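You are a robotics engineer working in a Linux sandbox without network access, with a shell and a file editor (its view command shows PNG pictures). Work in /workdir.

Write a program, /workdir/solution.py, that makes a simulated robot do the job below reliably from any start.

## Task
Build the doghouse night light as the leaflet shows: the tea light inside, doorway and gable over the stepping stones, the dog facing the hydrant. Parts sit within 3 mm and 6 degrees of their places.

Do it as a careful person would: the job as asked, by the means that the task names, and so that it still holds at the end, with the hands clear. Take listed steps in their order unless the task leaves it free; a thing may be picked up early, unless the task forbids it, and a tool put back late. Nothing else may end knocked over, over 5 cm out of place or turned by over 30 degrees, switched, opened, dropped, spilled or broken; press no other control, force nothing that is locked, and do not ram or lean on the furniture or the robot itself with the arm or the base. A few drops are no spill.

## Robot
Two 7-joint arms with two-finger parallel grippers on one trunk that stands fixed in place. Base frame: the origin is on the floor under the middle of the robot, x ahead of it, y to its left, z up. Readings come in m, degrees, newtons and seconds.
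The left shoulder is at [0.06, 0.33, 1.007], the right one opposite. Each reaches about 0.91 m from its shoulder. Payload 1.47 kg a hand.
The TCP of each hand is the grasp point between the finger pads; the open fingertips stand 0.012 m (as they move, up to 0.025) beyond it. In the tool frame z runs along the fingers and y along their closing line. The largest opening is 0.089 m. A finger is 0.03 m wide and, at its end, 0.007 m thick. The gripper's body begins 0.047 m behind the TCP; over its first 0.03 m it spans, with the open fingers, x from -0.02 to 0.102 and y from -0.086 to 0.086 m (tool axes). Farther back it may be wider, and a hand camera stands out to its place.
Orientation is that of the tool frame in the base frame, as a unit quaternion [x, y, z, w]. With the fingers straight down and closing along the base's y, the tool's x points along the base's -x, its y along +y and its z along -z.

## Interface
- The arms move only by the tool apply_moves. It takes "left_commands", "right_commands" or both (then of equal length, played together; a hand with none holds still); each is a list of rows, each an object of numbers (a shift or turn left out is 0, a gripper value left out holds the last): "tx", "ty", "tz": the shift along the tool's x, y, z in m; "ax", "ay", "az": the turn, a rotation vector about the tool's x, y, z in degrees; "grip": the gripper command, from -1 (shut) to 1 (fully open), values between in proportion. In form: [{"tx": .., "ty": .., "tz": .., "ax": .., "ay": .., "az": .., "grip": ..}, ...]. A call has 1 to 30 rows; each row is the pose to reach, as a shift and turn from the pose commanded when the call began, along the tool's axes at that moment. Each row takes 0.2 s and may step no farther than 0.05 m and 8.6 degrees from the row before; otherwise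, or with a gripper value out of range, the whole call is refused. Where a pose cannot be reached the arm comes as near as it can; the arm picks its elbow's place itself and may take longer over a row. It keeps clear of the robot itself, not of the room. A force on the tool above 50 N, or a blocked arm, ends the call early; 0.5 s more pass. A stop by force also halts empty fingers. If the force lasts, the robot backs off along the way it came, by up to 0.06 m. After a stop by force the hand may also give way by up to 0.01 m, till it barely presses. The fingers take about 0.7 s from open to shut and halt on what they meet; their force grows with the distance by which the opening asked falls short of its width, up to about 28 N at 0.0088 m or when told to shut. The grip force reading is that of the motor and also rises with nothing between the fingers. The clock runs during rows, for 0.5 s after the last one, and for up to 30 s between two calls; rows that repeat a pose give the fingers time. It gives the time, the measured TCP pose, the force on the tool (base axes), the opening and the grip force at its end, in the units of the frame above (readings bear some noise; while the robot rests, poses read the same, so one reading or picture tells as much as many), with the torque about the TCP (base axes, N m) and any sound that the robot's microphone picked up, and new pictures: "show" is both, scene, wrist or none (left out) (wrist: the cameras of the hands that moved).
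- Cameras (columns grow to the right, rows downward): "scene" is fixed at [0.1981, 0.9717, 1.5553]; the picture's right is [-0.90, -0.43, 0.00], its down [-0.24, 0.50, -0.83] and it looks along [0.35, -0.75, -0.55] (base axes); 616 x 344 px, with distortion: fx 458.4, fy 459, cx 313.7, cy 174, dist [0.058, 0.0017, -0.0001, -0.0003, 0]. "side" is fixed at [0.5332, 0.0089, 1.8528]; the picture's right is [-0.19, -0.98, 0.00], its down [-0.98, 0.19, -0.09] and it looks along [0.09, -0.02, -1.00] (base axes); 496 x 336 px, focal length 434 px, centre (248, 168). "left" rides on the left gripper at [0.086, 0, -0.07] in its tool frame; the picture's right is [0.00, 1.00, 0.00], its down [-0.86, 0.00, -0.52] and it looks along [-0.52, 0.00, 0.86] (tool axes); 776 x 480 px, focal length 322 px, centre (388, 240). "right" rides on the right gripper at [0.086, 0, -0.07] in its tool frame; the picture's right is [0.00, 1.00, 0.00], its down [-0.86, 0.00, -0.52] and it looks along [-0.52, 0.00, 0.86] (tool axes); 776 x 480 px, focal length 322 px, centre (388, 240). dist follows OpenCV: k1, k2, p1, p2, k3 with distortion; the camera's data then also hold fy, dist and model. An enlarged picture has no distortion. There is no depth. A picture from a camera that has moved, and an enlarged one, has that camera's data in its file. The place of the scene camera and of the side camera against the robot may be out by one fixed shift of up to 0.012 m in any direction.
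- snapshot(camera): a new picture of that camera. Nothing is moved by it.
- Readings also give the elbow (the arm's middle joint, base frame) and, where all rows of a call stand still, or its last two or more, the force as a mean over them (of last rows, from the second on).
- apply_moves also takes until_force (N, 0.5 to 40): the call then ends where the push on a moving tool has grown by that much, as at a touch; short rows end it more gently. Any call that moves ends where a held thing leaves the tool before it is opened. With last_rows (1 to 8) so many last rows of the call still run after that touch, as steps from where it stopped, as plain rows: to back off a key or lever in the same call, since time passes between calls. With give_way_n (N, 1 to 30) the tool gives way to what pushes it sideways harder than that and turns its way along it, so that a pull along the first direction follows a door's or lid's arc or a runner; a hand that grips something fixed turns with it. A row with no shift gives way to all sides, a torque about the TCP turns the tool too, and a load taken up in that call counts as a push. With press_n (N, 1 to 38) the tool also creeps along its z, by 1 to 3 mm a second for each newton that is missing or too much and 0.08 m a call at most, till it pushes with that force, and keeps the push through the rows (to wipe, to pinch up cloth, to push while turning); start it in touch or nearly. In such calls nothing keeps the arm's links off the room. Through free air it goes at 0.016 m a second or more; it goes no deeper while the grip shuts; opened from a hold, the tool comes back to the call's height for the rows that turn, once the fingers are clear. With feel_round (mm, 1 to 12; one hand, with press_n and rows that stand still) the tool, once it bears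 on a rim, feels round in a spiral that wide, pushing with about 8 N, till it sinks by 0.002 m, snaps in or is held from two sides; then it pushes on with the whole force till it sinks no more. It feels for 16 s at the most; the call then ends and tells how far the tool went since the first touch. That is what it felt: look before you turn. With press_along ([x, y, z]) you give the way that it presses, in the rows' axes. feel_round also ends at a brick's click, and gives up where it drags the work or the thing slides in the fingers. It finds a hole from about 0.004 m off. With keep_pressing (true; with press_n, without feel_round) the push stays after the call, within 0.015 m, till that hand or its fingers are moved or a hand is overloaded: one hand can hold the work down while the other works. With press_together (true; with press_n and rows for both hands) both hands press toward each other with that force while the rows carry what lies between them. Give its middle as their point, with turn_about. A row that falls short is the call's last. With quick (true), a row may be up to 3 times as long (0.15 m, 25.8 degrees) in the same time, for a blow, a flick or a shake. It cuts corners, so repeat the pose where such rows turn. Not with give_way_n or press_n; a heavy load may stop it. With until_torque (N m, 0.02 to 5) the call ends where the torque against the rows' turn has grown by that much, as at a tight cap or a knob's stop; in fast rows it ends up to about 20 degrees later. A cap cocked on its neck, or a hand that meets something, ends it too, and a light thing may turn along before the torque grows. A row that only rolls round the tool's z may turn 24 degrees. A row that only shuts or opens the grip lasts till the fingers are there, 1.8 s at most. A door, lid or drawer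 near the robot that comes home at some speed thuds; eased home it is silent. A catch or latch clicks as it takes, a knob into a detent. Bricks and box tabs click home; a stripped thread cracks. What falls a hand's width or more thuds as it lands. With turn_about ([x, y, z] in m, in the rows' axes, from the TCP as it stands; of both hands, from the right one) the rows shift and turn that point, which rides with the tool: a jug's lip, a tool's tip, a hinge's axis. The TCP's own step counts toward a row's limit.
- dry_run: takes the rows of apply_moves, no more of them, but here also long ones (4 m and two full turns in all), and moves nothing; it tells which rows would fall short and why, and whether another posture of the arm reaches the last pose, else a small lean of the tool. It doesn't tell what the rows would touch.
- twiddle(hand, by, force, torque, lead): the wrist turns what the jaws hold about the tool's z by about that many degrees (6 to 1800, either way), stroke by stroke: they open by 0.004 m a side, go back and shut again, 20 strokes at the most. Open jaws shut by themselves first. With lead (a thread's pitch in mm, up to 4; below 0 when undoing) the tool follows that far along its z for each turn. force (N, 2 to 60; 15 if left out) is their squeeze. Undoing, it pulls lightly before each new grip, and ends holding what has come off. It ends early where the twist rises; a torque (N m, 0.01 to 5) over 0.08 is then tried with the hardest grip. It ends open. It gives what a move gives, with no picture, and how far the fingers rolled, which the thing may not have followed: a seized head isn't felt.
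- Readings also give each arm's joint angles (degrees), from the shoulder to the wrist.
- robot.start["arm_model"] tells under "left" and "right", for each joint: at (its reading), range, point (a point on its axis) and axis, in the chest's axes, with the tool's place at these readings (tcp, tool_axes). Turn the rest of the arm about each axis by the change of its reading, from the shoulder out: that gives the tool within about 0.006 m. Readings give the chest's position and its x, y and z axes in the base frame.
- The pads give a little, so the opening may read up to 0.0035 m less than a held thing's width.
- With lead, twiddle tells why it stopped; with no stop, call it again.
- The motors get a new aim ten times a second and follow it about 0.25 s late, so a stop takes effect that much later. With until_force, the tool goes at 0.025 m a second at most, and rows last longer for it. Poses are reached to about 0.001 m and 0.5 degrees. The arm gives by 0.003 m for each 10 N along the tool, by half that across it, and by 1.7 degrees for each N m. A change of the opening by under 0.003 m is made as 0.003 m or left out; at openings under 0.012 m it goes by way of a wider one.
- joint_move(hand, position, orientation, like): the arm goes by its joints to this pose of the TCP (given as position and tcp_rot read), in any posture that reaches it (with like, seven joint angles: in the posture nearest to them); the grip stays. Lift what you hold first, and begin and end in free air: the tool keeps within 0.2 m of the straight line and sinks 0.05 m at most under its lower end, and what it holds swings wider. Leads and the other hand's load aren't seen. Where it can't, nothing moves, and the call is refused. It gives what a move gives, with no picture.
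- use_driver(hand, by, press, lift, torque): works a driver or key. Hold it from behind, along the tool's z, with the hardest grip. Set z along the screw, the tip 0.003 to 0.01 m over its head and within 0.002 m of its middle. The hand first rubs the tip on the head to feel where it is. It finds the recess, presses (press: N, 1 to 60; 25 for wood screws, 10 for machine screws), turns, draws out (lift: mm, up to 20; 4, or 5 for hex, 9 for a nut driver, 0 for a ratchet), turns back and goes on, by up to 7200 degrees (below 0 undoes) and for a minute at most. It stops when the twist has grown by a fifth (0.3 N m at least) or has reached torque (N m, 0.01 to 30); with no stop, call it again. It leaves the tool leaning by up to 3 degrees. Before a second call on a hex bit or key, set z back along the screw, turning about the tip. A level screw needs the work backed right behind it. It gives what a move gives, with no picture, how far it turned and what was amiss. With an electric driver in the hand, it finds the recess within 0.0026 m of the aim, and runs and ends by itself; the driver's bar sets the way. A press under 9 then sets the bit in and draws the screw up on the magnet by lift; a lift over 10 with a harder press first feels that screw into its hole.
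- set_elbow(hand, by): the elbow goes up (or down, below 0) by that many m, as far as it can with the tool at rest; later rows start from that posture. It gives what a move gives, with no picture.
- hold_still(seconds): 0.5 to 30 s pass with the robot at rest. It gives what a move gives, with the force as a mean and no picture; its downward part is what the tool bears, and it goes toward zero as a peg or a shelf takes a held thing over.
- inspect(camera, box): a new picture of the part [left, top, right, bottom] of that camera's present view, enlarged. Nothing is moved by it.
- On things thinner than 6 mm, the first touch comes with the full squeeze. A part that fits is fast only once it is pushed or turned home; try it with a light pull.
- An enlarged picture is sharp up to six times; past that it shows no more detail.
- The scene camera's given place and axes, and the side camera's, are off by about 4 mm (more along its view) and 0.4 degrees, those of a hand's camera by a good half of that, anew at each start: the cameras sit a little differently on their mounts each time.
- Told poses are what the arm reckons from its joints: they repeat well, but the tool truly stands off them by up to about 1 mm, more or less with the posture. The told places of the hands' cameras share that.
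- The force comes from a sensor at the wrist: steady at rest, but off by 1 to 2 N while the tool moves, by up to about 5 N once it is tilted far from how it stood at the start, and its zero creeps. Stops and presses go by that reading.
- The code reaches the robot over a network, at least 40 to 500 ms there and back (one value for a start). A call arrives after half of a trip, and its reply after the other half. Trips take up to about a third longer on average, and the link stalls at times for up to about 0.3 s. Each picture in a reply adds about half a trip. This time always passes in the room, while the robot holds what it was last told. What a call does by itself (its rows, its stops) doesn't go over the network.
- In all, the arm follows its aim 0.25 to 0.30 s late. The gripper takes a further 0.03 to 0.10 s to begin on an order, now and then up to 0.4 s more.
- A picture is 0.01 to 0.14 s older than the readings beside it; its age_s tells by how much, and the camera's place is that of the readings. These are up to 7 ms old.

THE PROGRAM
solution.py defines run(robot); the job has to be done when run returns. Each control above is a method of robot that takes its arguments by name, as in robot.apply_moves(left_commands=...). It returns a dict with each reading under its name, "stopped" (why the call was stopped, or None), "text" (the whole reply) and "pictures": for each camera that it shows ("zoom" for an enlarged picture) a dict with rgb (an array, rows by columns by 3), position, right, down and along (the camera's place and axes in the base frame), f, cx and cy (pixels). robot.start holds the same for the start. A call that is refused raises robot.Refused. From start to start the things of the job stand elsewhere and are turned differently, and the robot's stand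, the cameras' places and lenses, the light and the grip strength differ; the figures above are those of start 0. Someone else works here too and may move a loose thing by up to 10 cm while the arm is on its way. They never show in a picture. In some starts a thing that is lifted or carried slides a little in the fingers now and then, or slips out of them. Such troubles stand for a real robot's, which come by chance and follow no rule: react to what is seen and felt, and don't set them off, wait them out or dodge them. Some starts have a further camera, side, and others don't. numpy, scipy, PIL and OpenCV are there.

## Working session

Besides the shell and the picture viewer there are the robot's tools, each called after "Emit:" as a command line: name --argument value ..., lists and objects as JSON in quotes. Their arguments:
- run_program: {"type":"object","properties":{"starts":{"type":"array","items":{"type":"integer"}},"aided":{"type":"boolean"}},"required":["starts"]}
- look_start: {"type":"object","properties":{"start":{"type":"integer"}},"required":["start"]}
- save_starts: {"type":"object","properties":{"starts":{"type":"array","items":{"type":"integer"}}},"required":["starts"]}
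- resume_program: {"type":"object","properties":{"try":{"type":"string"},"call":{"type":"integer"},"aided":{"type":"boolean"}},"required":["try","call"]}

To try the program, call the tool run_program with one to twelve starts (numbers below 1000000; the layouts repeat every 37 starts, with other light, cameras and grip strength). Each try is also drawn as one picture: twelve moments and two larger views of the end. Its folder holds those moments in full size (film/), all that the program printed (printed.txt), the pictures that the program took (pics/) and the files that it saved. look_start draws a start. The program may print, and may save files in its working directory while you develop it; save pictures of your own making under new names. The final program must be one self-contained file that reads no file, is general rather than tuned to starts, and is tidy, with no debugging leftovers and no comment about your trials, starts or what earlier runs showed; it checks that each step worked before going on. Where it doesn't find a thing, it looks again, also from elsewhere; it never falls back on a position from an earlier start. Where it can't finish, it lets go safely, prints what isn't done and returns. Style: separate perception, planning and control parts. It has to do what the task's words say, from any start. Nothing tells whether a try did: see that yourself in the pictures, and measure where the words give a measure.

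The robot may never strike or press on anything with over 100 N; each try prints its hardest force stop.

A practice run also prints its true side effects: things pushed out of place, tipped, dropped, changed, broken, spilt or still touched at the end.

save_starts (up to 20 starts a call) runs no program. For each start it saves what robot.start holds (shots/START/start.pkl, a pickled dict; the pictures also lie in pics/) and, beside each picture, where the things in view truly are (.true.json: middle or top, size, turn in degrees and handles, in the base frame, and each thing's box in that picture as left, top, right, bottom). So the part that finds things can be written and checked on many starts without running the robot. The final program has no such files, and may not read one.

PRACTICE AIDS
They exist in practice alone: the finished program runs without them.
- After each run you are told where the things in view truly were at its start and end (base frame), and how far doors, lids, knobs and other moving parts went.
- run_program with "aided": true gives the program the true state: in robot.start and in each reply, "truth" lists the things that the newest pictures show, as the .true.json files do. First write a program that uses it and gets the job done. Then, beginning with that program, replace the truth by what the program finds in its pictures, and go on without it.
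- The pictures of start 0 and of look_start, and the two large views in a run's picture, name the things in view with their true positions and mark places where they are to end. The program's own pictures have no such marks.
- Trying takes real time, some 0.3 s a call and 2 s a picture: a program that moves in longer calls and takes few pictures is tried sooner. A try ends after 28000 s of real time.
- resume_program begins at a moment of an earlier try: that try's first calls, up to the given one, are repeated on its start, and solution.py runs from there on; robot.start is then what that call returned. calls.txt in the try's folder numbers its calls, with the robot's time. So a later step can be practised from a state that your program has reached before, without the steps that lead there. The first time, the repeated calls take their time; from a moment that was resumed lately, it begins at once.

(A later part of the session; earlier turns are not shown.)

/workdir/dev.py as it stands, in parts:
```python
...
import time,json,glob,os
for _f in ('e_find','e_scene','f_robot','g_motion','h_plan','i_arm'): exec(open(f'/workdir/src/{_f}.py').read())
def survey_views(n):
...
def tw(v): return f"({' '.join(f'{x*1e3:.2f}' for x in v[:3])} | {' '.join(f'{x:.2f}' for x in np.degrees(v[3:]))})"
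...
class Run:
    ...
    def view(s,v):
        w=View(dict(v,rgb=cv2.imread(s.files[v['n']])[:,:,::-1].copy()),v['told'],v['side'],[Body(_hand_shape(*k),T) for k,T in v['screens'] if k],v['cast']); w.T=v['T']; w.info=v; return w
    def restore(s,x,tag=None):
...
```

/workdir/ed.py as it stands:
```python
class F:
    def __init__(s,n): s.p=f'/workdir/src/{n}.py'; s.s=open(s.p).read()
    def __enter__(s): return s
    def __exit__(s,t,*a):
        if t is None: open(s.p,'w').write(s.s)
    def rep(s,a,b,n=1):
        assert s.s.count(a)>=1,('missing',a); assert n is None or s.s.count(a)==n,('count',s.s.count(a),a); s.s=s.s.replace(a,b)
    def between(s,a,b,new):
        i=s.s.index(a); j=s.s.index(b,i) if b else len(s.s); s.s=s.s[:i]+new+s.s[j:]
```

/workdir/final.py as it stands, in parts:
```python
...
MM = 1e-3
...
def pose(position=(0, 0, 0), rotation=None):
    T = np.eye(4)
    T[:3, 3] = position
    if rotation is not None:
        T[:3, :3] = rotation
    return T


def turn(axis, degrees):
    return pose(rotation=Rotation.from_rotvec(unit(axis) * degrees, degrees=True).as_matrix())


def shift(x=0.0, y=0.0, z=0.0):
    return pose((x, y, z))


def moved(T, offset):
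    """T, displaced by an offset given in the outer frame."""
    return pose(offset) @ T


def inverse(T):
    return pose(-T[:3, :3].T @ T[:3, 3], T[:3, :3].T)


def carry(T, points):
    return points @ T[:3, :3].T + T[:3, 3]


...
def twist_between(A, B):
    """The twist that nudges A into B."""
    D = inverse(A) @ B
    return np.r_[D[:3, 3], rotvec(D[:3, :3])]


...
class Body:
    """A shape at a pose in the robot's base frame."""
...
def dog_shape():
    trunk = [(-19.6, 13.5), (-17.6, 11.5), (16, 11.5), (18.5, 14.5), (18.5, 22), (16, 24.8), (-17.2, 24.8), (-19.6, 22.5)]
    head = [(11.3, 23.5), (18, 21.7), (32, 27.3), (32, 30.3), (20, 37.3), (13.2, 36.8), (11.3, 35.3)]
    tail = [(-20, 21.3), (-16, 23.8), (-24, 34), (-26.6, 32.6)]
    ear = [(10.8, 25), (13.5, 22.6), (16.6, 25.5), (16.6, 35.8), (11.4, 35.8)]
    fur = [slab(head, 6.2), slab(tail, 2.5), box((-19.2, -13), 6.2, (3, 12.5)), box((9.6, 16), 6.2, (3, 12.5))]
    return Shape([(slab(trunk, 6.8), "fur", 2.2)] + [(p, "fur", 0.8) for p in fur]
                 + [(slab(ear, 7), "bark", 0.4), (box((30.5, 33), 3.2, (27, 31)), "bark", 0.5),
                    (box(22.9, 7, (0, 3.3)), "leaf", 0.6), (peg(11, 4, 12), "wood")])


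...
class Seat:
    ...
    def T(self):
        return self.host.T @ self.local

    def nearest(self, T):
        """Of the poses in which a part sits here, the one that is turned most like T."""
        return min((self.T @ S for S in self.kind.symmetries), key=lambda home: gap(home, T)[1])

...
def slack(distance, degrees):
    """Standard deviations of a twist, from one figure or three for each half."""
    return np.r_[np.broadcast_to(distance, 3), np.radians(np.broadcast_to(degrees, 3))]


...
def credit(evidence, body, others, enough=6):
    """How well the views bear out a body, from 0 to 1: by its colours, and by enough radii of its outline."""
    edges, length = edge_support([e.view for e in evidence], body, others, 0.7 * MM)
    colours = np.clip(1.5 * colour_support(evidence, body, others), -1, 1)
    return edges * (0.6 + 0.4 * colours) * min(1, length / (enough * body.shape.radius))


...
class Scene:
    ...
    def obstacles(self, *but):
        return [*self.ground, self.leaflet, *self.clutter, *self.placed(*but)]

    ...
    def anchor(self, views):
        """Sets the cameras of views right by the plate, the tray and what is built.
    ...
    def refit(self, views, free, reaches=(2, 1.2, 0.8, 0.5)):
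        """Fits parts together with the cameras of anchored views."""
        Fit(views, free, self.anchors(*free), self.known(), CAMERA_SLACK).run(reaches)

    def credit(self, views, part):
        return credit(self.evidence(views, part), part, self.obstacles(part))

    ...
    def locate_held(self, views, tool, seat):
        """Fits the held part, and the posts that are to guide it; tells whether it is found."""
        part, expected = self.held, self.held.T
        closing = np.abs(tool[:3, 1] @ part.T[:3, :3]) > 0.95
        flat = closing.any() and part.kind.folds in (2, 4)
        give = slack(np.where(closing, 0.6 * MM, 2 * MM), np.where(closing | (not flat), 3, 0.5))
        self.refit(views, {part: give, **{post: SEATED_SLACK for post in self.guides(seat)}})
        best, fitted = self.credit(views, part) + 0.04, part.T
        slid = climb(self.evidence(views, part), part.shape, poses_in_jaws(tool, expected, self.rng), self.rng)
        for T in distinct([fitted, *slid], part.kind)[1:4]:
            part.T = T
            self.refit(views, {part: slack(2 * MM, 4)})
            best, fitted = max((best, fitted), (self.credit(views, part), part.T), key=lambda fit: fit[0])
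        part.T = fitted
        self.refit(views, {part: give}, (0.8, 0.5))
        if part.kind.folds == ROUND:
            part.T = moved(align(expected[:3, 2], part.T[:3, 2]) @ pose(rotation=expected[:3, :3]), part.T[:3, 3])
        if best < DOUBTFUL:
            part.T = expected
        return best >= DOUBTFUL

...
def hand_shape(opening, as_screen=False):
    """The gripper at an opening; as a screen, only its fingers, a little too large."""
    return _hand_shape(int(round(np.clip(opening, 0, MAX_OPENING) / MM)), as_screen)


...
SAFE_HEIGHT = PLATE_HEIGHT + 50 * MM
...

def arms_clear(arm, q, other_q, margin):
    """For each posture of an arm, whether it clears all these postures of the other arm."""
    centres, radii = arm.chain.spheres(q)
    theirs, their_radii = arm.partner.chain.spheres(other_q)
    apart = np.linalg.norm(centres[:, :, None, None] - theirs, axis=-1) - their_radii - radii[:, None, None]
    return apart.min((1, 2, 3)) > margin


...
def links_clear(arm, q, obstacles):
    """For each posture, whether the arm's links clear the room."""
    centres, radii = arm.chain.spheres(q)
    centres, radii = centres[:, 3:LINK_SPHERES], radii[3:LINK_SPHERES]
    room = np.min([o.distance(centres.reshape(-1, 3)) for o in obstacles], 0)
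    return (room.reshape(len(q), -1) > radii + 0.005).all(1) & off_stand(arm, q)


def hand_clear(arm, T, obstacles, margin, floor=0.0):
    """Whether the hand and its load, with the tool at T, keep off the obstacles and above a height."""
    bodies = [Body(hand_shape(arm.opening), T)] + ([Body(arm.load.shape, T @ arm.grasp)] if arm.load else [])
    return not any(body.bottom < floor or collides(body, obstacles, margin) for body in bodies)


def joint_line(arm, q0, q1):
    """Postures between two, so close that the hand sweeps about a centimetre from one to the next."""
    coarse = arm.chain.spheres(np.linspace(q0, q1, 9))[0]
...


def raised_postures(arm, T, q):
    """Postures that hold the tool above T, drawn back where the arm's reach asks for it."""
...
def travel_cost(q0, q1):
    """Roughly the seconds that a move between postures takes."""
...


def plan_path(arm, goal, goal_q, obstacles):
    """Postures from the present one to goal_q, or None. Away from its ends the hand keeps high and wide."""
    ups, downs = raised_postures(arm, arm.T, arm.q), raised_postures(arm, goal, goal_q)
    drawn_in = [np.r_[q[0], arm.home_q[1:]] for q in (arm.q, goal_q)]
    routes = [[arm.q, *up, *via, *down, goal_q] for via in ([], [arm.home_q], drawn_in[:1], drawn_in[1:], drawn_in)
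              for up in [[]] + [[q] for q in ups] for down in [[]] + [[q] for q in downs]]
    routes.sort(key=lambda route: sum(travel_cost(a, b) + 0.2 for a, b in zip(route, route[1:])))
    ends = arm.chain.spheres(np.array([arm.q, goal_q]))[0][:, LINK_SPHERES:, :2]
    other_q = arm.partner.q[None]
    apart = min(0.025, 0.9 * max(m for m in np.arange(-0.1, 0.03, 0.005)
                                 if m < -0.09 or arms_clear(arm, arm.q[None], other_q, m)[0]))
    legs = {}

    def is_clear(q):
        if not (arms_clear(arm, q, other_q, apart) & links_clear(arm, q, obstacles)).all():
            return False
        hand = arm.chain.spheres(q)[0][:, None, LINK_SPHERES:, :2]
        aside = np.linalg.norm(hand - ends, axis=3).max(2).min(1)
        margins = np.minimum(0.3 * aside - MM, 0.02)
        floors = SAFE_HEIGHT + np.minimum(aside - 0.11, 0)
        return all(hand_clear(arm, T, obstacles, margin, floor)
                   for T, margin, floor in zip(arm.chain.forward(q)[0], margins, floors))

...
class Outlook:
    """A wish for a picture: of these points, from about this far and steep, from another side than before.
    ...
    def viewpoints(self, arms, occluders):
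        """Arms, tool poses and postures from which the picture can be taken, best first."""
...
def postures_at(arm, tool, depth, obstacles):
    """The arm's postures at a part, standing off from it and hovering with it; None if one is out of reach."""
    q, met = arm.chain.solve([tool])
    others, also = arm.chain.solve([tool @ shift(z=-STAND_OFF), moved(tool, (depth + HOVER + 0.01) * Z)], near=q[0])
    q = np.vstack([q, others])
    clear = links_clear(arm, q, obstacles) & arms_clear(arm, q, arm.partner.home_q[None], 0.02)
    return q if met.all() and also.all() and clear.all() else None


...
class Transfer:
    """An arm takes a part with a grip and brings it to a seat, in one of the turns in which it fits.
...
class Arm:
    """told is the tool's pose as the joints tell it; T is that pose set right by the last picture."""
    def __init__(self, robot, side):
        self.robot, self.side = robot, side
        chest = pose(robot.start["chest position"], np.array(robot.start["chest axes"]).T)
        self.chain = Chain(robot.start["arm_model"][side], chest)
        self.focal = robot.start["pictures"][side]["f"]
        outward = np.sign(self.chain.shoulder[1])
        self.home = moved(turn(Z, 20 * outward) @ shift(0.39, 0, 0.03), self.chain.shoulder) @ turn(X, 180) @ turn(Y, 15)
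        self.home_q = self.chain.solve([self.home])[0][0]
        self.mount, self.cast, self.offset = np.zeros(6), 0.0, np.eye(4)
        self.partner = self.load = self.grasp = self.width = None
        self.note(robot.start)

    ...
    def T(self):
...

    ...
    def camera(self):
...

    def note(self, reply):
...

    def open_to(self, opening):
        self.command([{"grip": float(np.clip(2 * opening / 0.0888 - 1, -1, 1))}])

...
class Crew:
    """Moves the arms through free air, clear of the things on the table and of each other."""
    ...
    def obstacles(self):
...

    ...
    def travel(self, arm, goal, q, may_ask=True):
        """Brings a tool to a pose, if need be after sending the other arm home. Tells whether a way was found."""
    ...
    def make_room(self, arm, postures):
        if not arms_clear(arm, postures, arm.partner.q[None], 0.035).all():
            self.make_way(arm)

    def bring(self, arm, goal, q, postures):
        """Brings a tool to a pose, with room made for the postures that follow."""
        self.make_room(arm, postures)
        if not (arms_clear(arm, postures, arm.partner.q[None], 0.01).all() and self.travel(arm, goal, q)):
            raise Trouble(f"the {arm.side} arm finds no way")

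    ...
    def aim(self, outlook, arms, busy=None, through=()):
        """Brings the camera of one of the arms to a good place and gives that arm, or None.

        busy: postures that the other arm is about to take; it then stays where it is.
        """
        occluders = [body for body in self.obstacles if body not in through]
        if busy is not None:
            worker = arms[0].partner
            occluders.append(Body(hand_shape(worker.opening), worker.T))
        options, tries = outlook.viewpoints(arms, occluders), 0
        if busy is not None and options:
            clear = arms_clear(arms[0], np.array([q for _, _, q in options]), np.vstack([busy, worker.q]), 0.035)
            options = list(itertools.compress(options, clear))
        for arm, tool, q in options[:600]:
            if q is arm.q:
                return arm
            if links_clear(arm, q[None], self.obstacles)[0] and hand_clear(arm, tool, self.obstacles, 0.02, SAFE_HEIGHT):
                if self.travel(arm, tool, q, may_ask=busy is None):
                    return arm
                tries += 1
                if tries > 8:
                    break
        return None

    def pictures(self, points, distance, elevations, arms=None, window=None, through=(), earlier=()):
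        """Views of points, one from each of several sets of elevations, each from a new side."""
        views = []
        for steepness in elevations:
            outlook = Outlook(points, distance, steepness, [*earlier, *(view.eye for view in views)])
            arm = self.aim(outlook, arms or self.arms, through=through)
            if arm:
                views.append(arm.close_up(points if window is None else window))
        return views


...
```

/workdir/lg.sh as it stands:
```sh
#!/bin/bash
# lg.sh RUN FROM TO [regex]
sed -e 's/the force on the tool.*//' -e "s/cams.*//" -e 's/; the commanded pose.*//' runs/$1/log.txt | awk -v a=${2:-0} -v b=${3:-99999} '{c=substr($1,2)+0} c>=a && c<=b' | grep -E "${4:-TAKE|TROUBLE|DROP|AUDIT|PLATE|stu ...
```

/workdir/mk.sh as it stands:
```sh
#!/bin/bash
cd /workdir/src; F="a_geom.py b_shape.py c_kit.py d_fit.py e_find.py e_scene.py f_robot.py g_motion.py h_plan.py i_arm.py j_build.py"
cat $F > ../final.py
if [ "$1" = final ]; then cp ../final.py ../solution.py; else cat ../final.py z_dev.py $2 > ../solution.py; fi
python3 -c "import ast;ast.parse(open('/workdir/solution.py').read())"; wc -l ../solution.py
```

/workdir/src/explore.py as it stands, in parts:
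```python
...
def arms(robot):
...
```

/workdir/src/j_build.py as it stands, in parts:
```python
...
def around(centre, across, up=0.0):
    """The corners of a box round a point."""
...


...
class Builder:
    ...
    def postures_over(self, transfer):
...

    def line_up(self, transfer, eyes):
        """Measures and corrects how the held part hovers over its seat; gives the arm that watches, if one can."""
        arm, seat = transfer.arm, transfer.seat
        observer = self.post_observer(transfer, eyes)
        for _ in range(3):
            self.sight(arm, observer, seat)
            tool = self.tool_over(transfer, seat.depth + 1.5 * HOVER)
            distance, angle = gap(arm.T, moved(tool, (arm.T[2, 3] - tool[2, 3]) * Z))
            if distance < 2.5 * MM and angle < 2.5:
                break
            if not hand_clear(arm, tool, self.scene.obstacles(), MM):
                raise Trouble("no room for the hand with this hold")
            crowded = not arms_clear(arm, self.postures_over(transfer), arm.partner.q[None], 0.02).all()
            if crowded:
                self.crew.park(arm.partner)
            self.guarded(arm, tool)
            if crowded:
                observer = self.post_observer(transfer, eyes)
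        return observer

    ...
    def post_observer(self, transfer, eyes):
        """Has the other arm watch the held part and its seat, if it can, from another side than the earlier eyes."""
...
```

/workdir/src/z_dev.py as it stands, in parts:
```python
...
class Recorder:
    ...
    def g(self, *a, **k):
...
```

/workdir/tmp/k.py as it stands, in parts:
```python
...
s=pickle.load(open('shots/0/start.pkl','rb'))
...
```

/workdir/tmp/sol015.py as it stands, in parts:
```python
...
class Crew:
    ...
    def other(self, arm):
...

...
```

View /workdir/tmp/o.png

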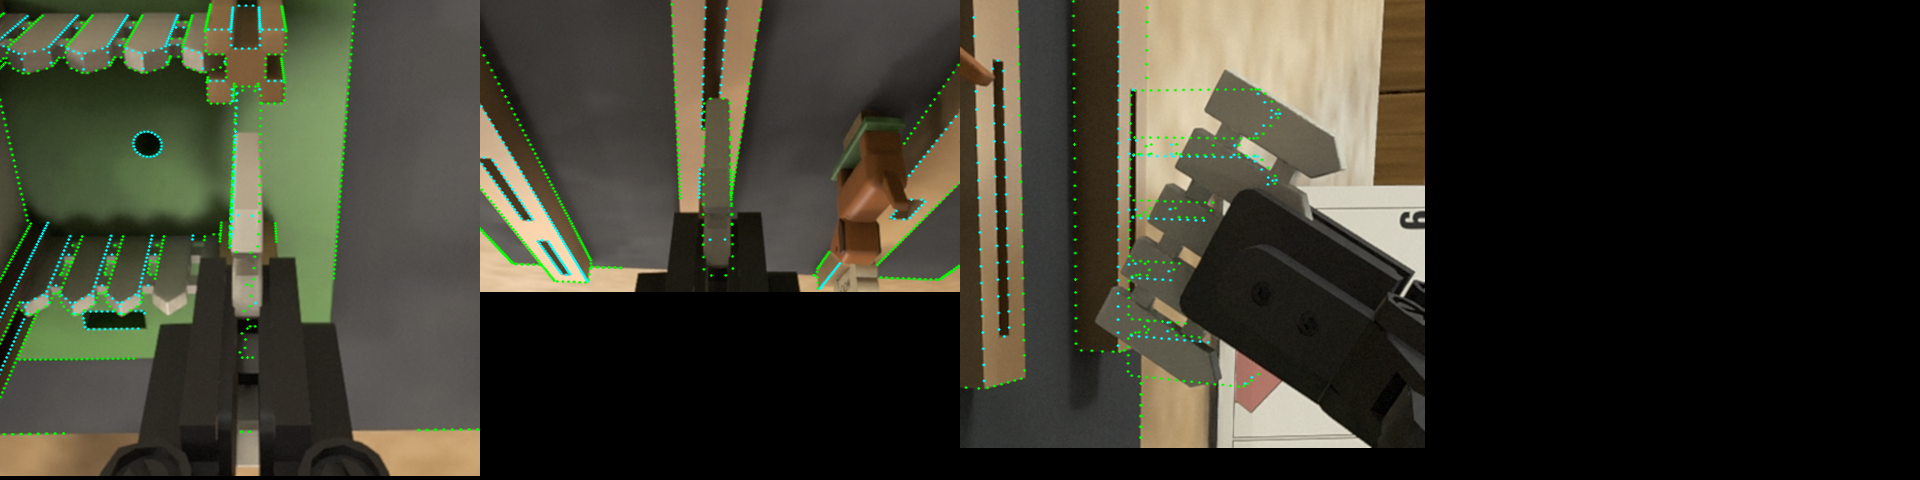

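```bash
cd /workdir && cat > tmp/obs.py <<'E'
import sys
exec(open('dev.py').read())
def crew_at(r,call,sc):
    crew=Crew(NS(start=r.rec['start'])); crew.scene=sc
    for nm,k,rep in r.rec['calls'][:call]:
        for a in crew.arms: a.note(rep)
    return crew
for spec in sys.argv[1:]:
    name,call=spec.split(':'); r=Run(name); call=int(call)
    x=next(s for s in r.snaps if s['call']>=call and s['tag']=='locate_held')
    sc,vs,args=r.restore(x); crew=crew_at(r,call,sc); seat=args[-1]
    arm=next(a for a in crew.arms if a.side==vs[0].hand); other=arm.partner
    arm.load=sc.held; arm.grasp=inverse(arm.T)@sc.held.T
    tool=seat.nearest(sc.held.T)@inverse(arm.grasp); P=postures_at(arm,tool,seat.depth,sc.obstacles())
    print(spec,sc.held.kind.name,arm.side,np.degrees(arm.q).round(),np.degrees(other.q).round(),'apart',max(m for m in np.arange(-.1,.2,.005) if arms_clear(other,other.q[None],arm.q[None],m)[0]))
    part=sc.held; mouth=seat.T[:3,3]+seat.depth*Z
    low = part.shape.skin_point[np.argsort(part.shape.skin_point @ part.T[2, :3])]
    low = carry(part.T, low[:int(0.6 * len(low)):1 + len(low) // 40])
    points = np.vstack([low, around(mouth + 2 * MM * Z, 0.4 * part.shape.radius)[::2]])
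    print('  path home',plan_path(other,other.home,other.home_q,sc.obstacles()) is not None)
    for d in (.24,.36):
        o=Outlook(points,d,(25,35,45,55),[arm.camera[:3,3]],arm.T[:3,1])
        opts=o.viewpoints([other],sc.obstacles()+[Body(hand_shape(arm.opening),arm.T)])
        clear=arms_clear(other,np.array([q for _,_,q in opts]),np.vstack([P,arm.q]),.035) if opts else []
        opts2=list(itertools.compress(opts,clear))
        ok=[(a,t,q) for a,t,q in opts2[:600] if links_clear(a,q[None],sc.obstacles())[0] and hand_clear(a,t,sc.obstacles(),.02,SAFE_HEIGHT)]
        print('  ',d,len(opts),len(opts2),len(ok),[plan_path(a,t,q,sc.obstacles()) is not None for a,t,q in ok[:10]])
E
grep -n "aim None" runs/016_start*/log.txt runs/018_start72/log.txt | cut -c1-80; OMP_NUM_THREADS=1 python3 tmp/obs.py 018_start73:317
```

```text
runs/016_start17/log.txt:310:[494 1496s]    aim None 3.0s
runs/016_start22/log.txt:352:[623 1610s]    aim None 3.7s
runs/016_start8/log.txt:463:[776 2072s]    aim None 3.5s
runs/016_start8/log.txt:464:[776 2072s]    aim None 3.5s
runs/018_start72/log.txt:235:[410 1143s]    aim None 4.6s
runs/018_start72/log.txt:236:[410 1143s]    aim None 4.4s
018_start73:317 picket fence left [ 53.  36. -32.  89.  21.  61.  15.] [ 48.  30.  32. 116. -83.  87.  99.] apart 0.0200000000000001
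  path home False
   0.24 1303 471 430 [False, False, False, False, False, False, False, False, False, False]
   0.36 1164 788 562 [False, False, False, False, False, False, False, False, False, False]
```

```bash
cd /workdir && OMP_NUM_THREADS=1 python3 tmp/obs.py 018_start72:410 016_start8:776;  W=200 ./lg.sh 018_start72 400 424 '.'; cat >> tmp/obs.py <<'E'
    if len(sys.argv)==2:
        print('tools',arm.T[:3,3],other.T[:3,3])
        ups=raised_postures(other,other.T,other.q)
        def ap(q): return max(m for m in np.arange(-.2,.2,.005) if arms_clear(other,q,arm.q[None],m).all())
        for nm,q in [('home',other.home_q),('in',np.r_[other.q[0],other.home_q[1:]])]+[('up',u) for u in ups]: print(nm,round(ap(joint_line(other,other.q,q)),3),round(ap(q[None]),3))
E
OMP_NUM_THREADS=1 python3 tmp/obs.py 018_start73:317
```

```text
018_start72:410 dog left [ 14.  42.  36.  85. -35.  74. -31.] [ -3.  54.  -4.  64.  49. 100. -89.] apart 0.05000000000000013
  path home True
   0.24 1492 191 121 [False, False, False, False, False, False, False, False, False, False]
   0.36 1212 371 223 [False, False, False, False, False, False, False, False, False, False]
016_start8:776 dog left [ 40.  43.   6.  76. -16.  73. -39.] [-15. -30.  -5. 138.  -3.  57.   3.] apart 0.20000000000000026
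  path home True
   0.24 1614 185 107 [False, False, False, False, False, False, False, False, False, False]
   0.36 1371 427 228 [False, False, False, False, False, False, False, False, False, True]
[401 1112s]   seated True arm said (-0.33 -0.16 -0.25 | 0.27 0.10 -0.20) seen (-0.26 -0.36 0.04 | -0.36 0.10 0.18) credit 0.50
[401 1112s] TAKE dog left at [188, 311, -7] w14 lean 14/15 cost 5.3 skew 0 -> seat [-75, -60, 0]
[402 1116s]    cmd left 1 {} open 27.5 gf 0.0 F [ 0.1 -0.2  0.1] None
[403 1122s]    sweep left off 1.6mm 0.6deg dq 2 [ -5.  50.  -0.  69.  11.  50. 133.]
[404 1122s]   review [('dog', '(-0.45 0.08 0.75 | 0.22 -0.98 -0.07) 0.77')] cam (0.36 -0.14 -0.41 | -0.05 0.03 0.02)
[404 1122s]   confirm dog (-0.28 0.26 0.83 | 0.31 -0.62 -0.00)
[407 1129s]    cmd left 1 {} open 14.1 gf 25.8 F [ 0.2 -0.3  0.1] None
[410 1143s]    sweep left off 0.8mm 0.3deg dq 37 [ 14.  42.  36.  85. -35.  74. -31.]
[410 1143s]    aim None 4.6s
[410 1143s]    aim None 4.4s
[411 1143s]   held True d (2.23 0.93 1.15 | 0.49 1.19 0.11) credit 0.53 
[413 1158s]    cmd left 13 {'until_force': 5.0} False F [ 0.1 -0.6  0.3] stopped in row 8 (left hand): 
[416 1174s]    sweep right off 0.7mm 0.3deg dq 34 [ 28. -29.  32. 161. -82.  35.  -7.]
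[416 1174s]    aim right 4.3s
[418 1174s]   held True d (-1.96 -0.13 -2.06 | 0.40 -0.54 -0.54) credit 0.63 
[420 1182s]    cmd left 13 {'until_force': 6.0} False F [ 0.  -0.3  0.2] stopped in row 13 (left hand): 
[421 1184s]    cmd left 1 {} open 28.0 gf 0.0 F [ 0.1 -0.4  0.1] None
[424 1187s]   seated True arm said (-0.19 0.31 0.20 | 0.16 0.17 0.12) seen (0.45 0.80 -0.20 | 1.38 -0.92 0.24) credit 0.66
[424 1187s] TAKE hydrant right at [160, -343, -7] w21 lean 0/0 cost 9.8 skew 0 -> seat [-75, -120, -1]
018_start73:317 picket fence left [ 53.  36. -32.  89.  21.  61.  15.] [ 48.  30.  32. 116. -83.  87.  99.] apart 0.0200000000000001
  path home False
   0.24 1303 471 430 [False, False, False, False, False, False, False, False, False, False]
   0.36 1164 788 562 [False, False, False, False, False, False, False, False, False, False]
tools [0.5972 0.0453 0.8706] [0.3804 0.0888 0.88  ]
home 0.015 0.195
in 0.005 0.02
up 0.005 0.005
up -0.005 -0.005
up -0.035 -0.035
up -0.06 -0.06
```

```bash
cd /workdir && python3 - <<'E'
from ed import F
with F('g_motion') as f:
    f.rep('''def arms_clear(arm, q, other_q, margin):
    """For each posture of an arm, whether it clears all these postures of the other arm."""
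''','''def arms_apart(arm, q, other_q):
    """For each posture of an arm, its least distance from all these postures of the other arm."""
''')
    f.rep('return apart.min((1, 2, 3)) > margin','return apart.min((1, 2, 3))')
    f.rep('''    apart = min(0.025, 0.9 * max(m for m in np.arange(-0.1, 0.03, 0.005)
                                 if m < -0.09 or arms_clear(arm, arm.q[None], other_q, m)[0]))
''','''    apart = min(0.025, arms_apart(arm, arm.q[None], other_q)[0] - 0.01)
''')
    f.rep('(arms_clear(arm, q, other_q, apart) & links_clear(arm, q, obstacles)).all():','(arms_apart(arm, q, other_q).min() > apart and links_clear(arm, q, obstacles).all()):')
with F('h_plan') as f:
    f.rep('arms_clear(arm, q, arm.partner.home_q[None], 0.02)','(arms_apart(arm, q, arm.partner.home_q[None]) > 0.02)')
with F('i_arm') as f:
    f.rep('''        if not arms_clear(arm, postures, arm.partner.q[None], 0.035).all():''','''        if arm.room_for(postures) < 0.035:''')
    f.rep('''(arms_clear(arm, postures, arm.partner.q[None], 0.01).all() and''','''(arm.room_for(postures) > 0.01 and''')
    f.rep('''    def open_to(self''','''    def room_for(self, postures):
        """How near these postures come to the other arm, as that stands now."""
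        return arms_apart(self, postures, self.partner.q[None]).min()

    def open_to(self''')
    f.between('        options, tries = outlook','    def pictures(','''        options, blocked = outlook.viewpoints(arms, occluders), []
        if busy is not None and options:
            apart = arms_apart(arms[0], np.array([q for _, _, q in options]), np.vstack([busy, worker.q]))
            options = list(itertools.compress(options, apart > 0.035))
        for arm, tool, q in options[:600]:
            if q is arm.q:
                return arm
            if any(other is arm and travel_cost(q, near) < 1.2 for other, near in blocked):
                continue
            obstacles = self.obstacles
            if links_clear(arm, q[None], obstacles)[0] and hand_clear(arm, tool, obstacles, 0.02, SAFE_HEIGHT):
                if self.travel(arm, tool, q, may_ask=busy is None):
                    return arm
                blocked.append((arm, q))
                if len(blocked) > 10:
                    break
        return None

''')
    f.rep('''        self.home = moved(turn(Z, 20 * outward) @ shift(0.39, 0, 0.03), self.chain.shoulder) @ turn(X, 180) @ turn(Y, 15)
''','''        self.home = (pose(self.chain.shoulder) @ turn(Z, 20 * outward) @ shift(0.39, 0, 0.03)
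                     @ turn(X, 180) @ turn(Y, 15))
''')
with F('j_build') as f:
    f.rep('not arms_clear(arm, self.postures_over(transfer), arm.partner.q[None], 0.02).all()','arm.room_for(self.postures_over(transfer)) < 0.02')
with F('e_scene') as f:
    f.rep('''        """Fits the held part, and the posts that are to guide it; tells whether it is found."""''','''        """Fits the held part, and the posts that are to guide it; tells whether it is found.

        The part is taken to have slid in the jaws only if that fits better; far better, if there is but one view.
        """''')
    f.rep('''        best, fitted = self.credit(views, part) + 0.04, part.T
''','''        best, fitted = self.credit(views, part) * (1.07 if len(views) > 1 else 1.7), part.T
''')
with F('c_kit') as f:
    f.rep('''    trunk = [(-19.6, 13.5), (-17.6, 11.5), (16, 11.5), (18.5, 14.5), (18.5, 22), (16, 24.8), (-17.2, 24.8), (-19.6, 22.5)]''','''    trunk = [(-19.6, 13.5), (-17.6, 11.5), (16, 11.5), (18.5, 14.5),
             (18.5, 22), (16, 24.8), (-17.2, 24.8), (-19.6, 22.5)]''')
E
grep -n arms_clear src/[a-z]_*.py; ./mk.sh
cat > tmp/obs2.py <<'E'
import sys
exec(open('dev.py').read())
def crew_at(r,call,sc):
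    crew=Crew(NS(start=r.rec['start'])); crew.scene=sc
    for nm,k,rep in r.rec['calls'][:call]:
        for a in crew.arms: a.note(rep)
    return crew
Arm.sweep=lambda s,p,g: print('   sweep',s.side,len(p),round(arms_apart(s,p,s.partner.q[None]).min(),3),g[:3,3].round(2))
Crew.straighten=lambda s,a:None
for spec in sys.argv[1:]:
    name,call=spec.split(':'); r=Run(name); call=int(call)
    x=next(s for s in r.snaps if s['call']>=call and s['tag']=='locate_held')
    sc,vs,args=r.restore(x); crew=crew_at(r,call,sc); seat=args[-1]
    arm=next(a for a in crew.arms if a.side==vs[0].hand); other=arm.partner
    arm.load=sc.held; arm.grasp=inverse(arm.T)@sc.held.T
    b=Builder.__new__(Builder); b.crew=crew
    t=Transfer(arm,sc.held,None,seat,inverse(seat.T)@seat.nearest(sc.held.T),0); t0=time.time()
    print(spec,b.post_observer(t,[]) is not None,time.time()-t0)
    p=sc.held; T0=p.T; sc.anchor(vs); sc.refit(vs,{p:slack(1*MM,2)}); print('   base',sc.credit(vs,p)); p.T=T0; print('  ',sc.locate_held(vs,args[-2],seat),tw(twist_between(T0,p.T)),sc.credit(vs,p))
r=Run('018_start73'); c=crew_at(r,319,sc); print('blocked at',c.arms[0].room_for(c.arms[0].q[None]))
E
OMP_NUM_THREADS=1 python3 tmp/obs2.py 018_start73:317 018_start72:410 016_start8:776
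```

```text
2843 ../solution.py
   sweep right 104 0.018 [ 0.57 -0.11  0.96]
018_start73:317 True 0.45796632766723633
   base 0.43715867579408474
   True (0.86 -0.65 -0.24 | -0.25 0.13 0.20) 0.450751549775519
   sweep right 96 0.035 [ 0.35 -0.06  0.95]
018_start72:410 True 2.1408438682556152
   base 0.5340244350236669
   True (2.23 0.93 1.15 | 0.49 1.19 0.11) 0.5266699643993513
   sweep right 56 0.033 [ 0.3  -0.1   0.94]
016_start8:776 True 2.1696765422821045
   base 0.5139768613981156
   True (1.97 1.00 -0.19 | -0.03 0.79 0.23) 0.5657878198421769
blocked at 0.0073839038056794926
```

```bash
cd /workdir && cat > tmp/lint.py <<'E'
import ast,re,collections
s=open('final.py').read(); t=ast.parse(s)
loads=collections.Counter()
for n in ast.walk(t):
    if isinstance(n,ast.Name) and isinstance(n.ctx,ast.Load): loads[n.id]+=1
    if isinstance(n,ast.Attribute) and isinstance(n.ctx,ast.Load): loads[n.attr]+=1
for n in ast.walk(t):
    if isinstance(n,(ast.FunctionDef,ast.ClassDef)) and not loads[n.name] and not n.name.startswith('__'): print('unused def',n.name,n.lineno)
    if isinstance(n,ast.Name) and isinstance(n.ctx,ast.Store) and not loads[n.id] and n.id!='_': print('unused name',n.id,n.lineno)
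    if isinstance(n,ast.Attribute) and isinstance(n.ctx,ast.Store) and not loads[n.attr]: print('unused attr',n.attr,n.lineno)
    if isinstance(n,ast.FunctionDef):
        used={m.id for m in ast.walk(n) if isinstance(m,ast.Name) and isinstance(m.ctx,ast.Load)}
        for a in n.args.args:
            if a.arg not in used and a.arg!='self': print('unused arg',n.name,a.arg)
        for m in ast.walk(n):
            if isinstance(m,ast.Name) and isinstance(m.ctx,ast.Store) and m.id not in used and m.id!='_': print('unused local',n.name,m.id)
import builtins
defined={n.name for n in ast.walk(t) if isinstance(n,(ast.FunctionDef,ast.ClassDef))}|{n.id for n in ast.walk(t) if isinstance(n,ast.Name) and isinstance(n.ctx,ast.Store)}|{n.arg for n in ast.walk(t) if isinstance(n,ast.arg)}|{(a.asname or a.name) for n in ast.walk(t) if isinstance(n,(ast.Import,ast.ImportFrom)) for a in n.names}|set(dir(builtins))|{n.name for n in ast.walk(t) if isinstance(n,ast.ExceptHandler)}
print('undefined',{n.id for n in ast.walk(t) if isinstance(n,ast.Name)}-defined)
for i,l in enumerate(s.split('\n'),1):
    if len(l)>120 or l.endswith(' '): print('long',i,len(l))
E
python3 tmp/lint.py; head -16 final.py; rm -rf runs/00* runs/01[0-4]_*; ls runs | wc -l
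```

```text
undefined set()
import collections
import contextlib
import functools
import itertools
from dataclasses import dataclass, field

import cv2
import numpy as np
from scipy.spatial import ConvexHull
from scipy.spatial.transform import Rotation

MM = 1e-3
X, Y, Z = np.eye(3)


# ======================================================================
36
```

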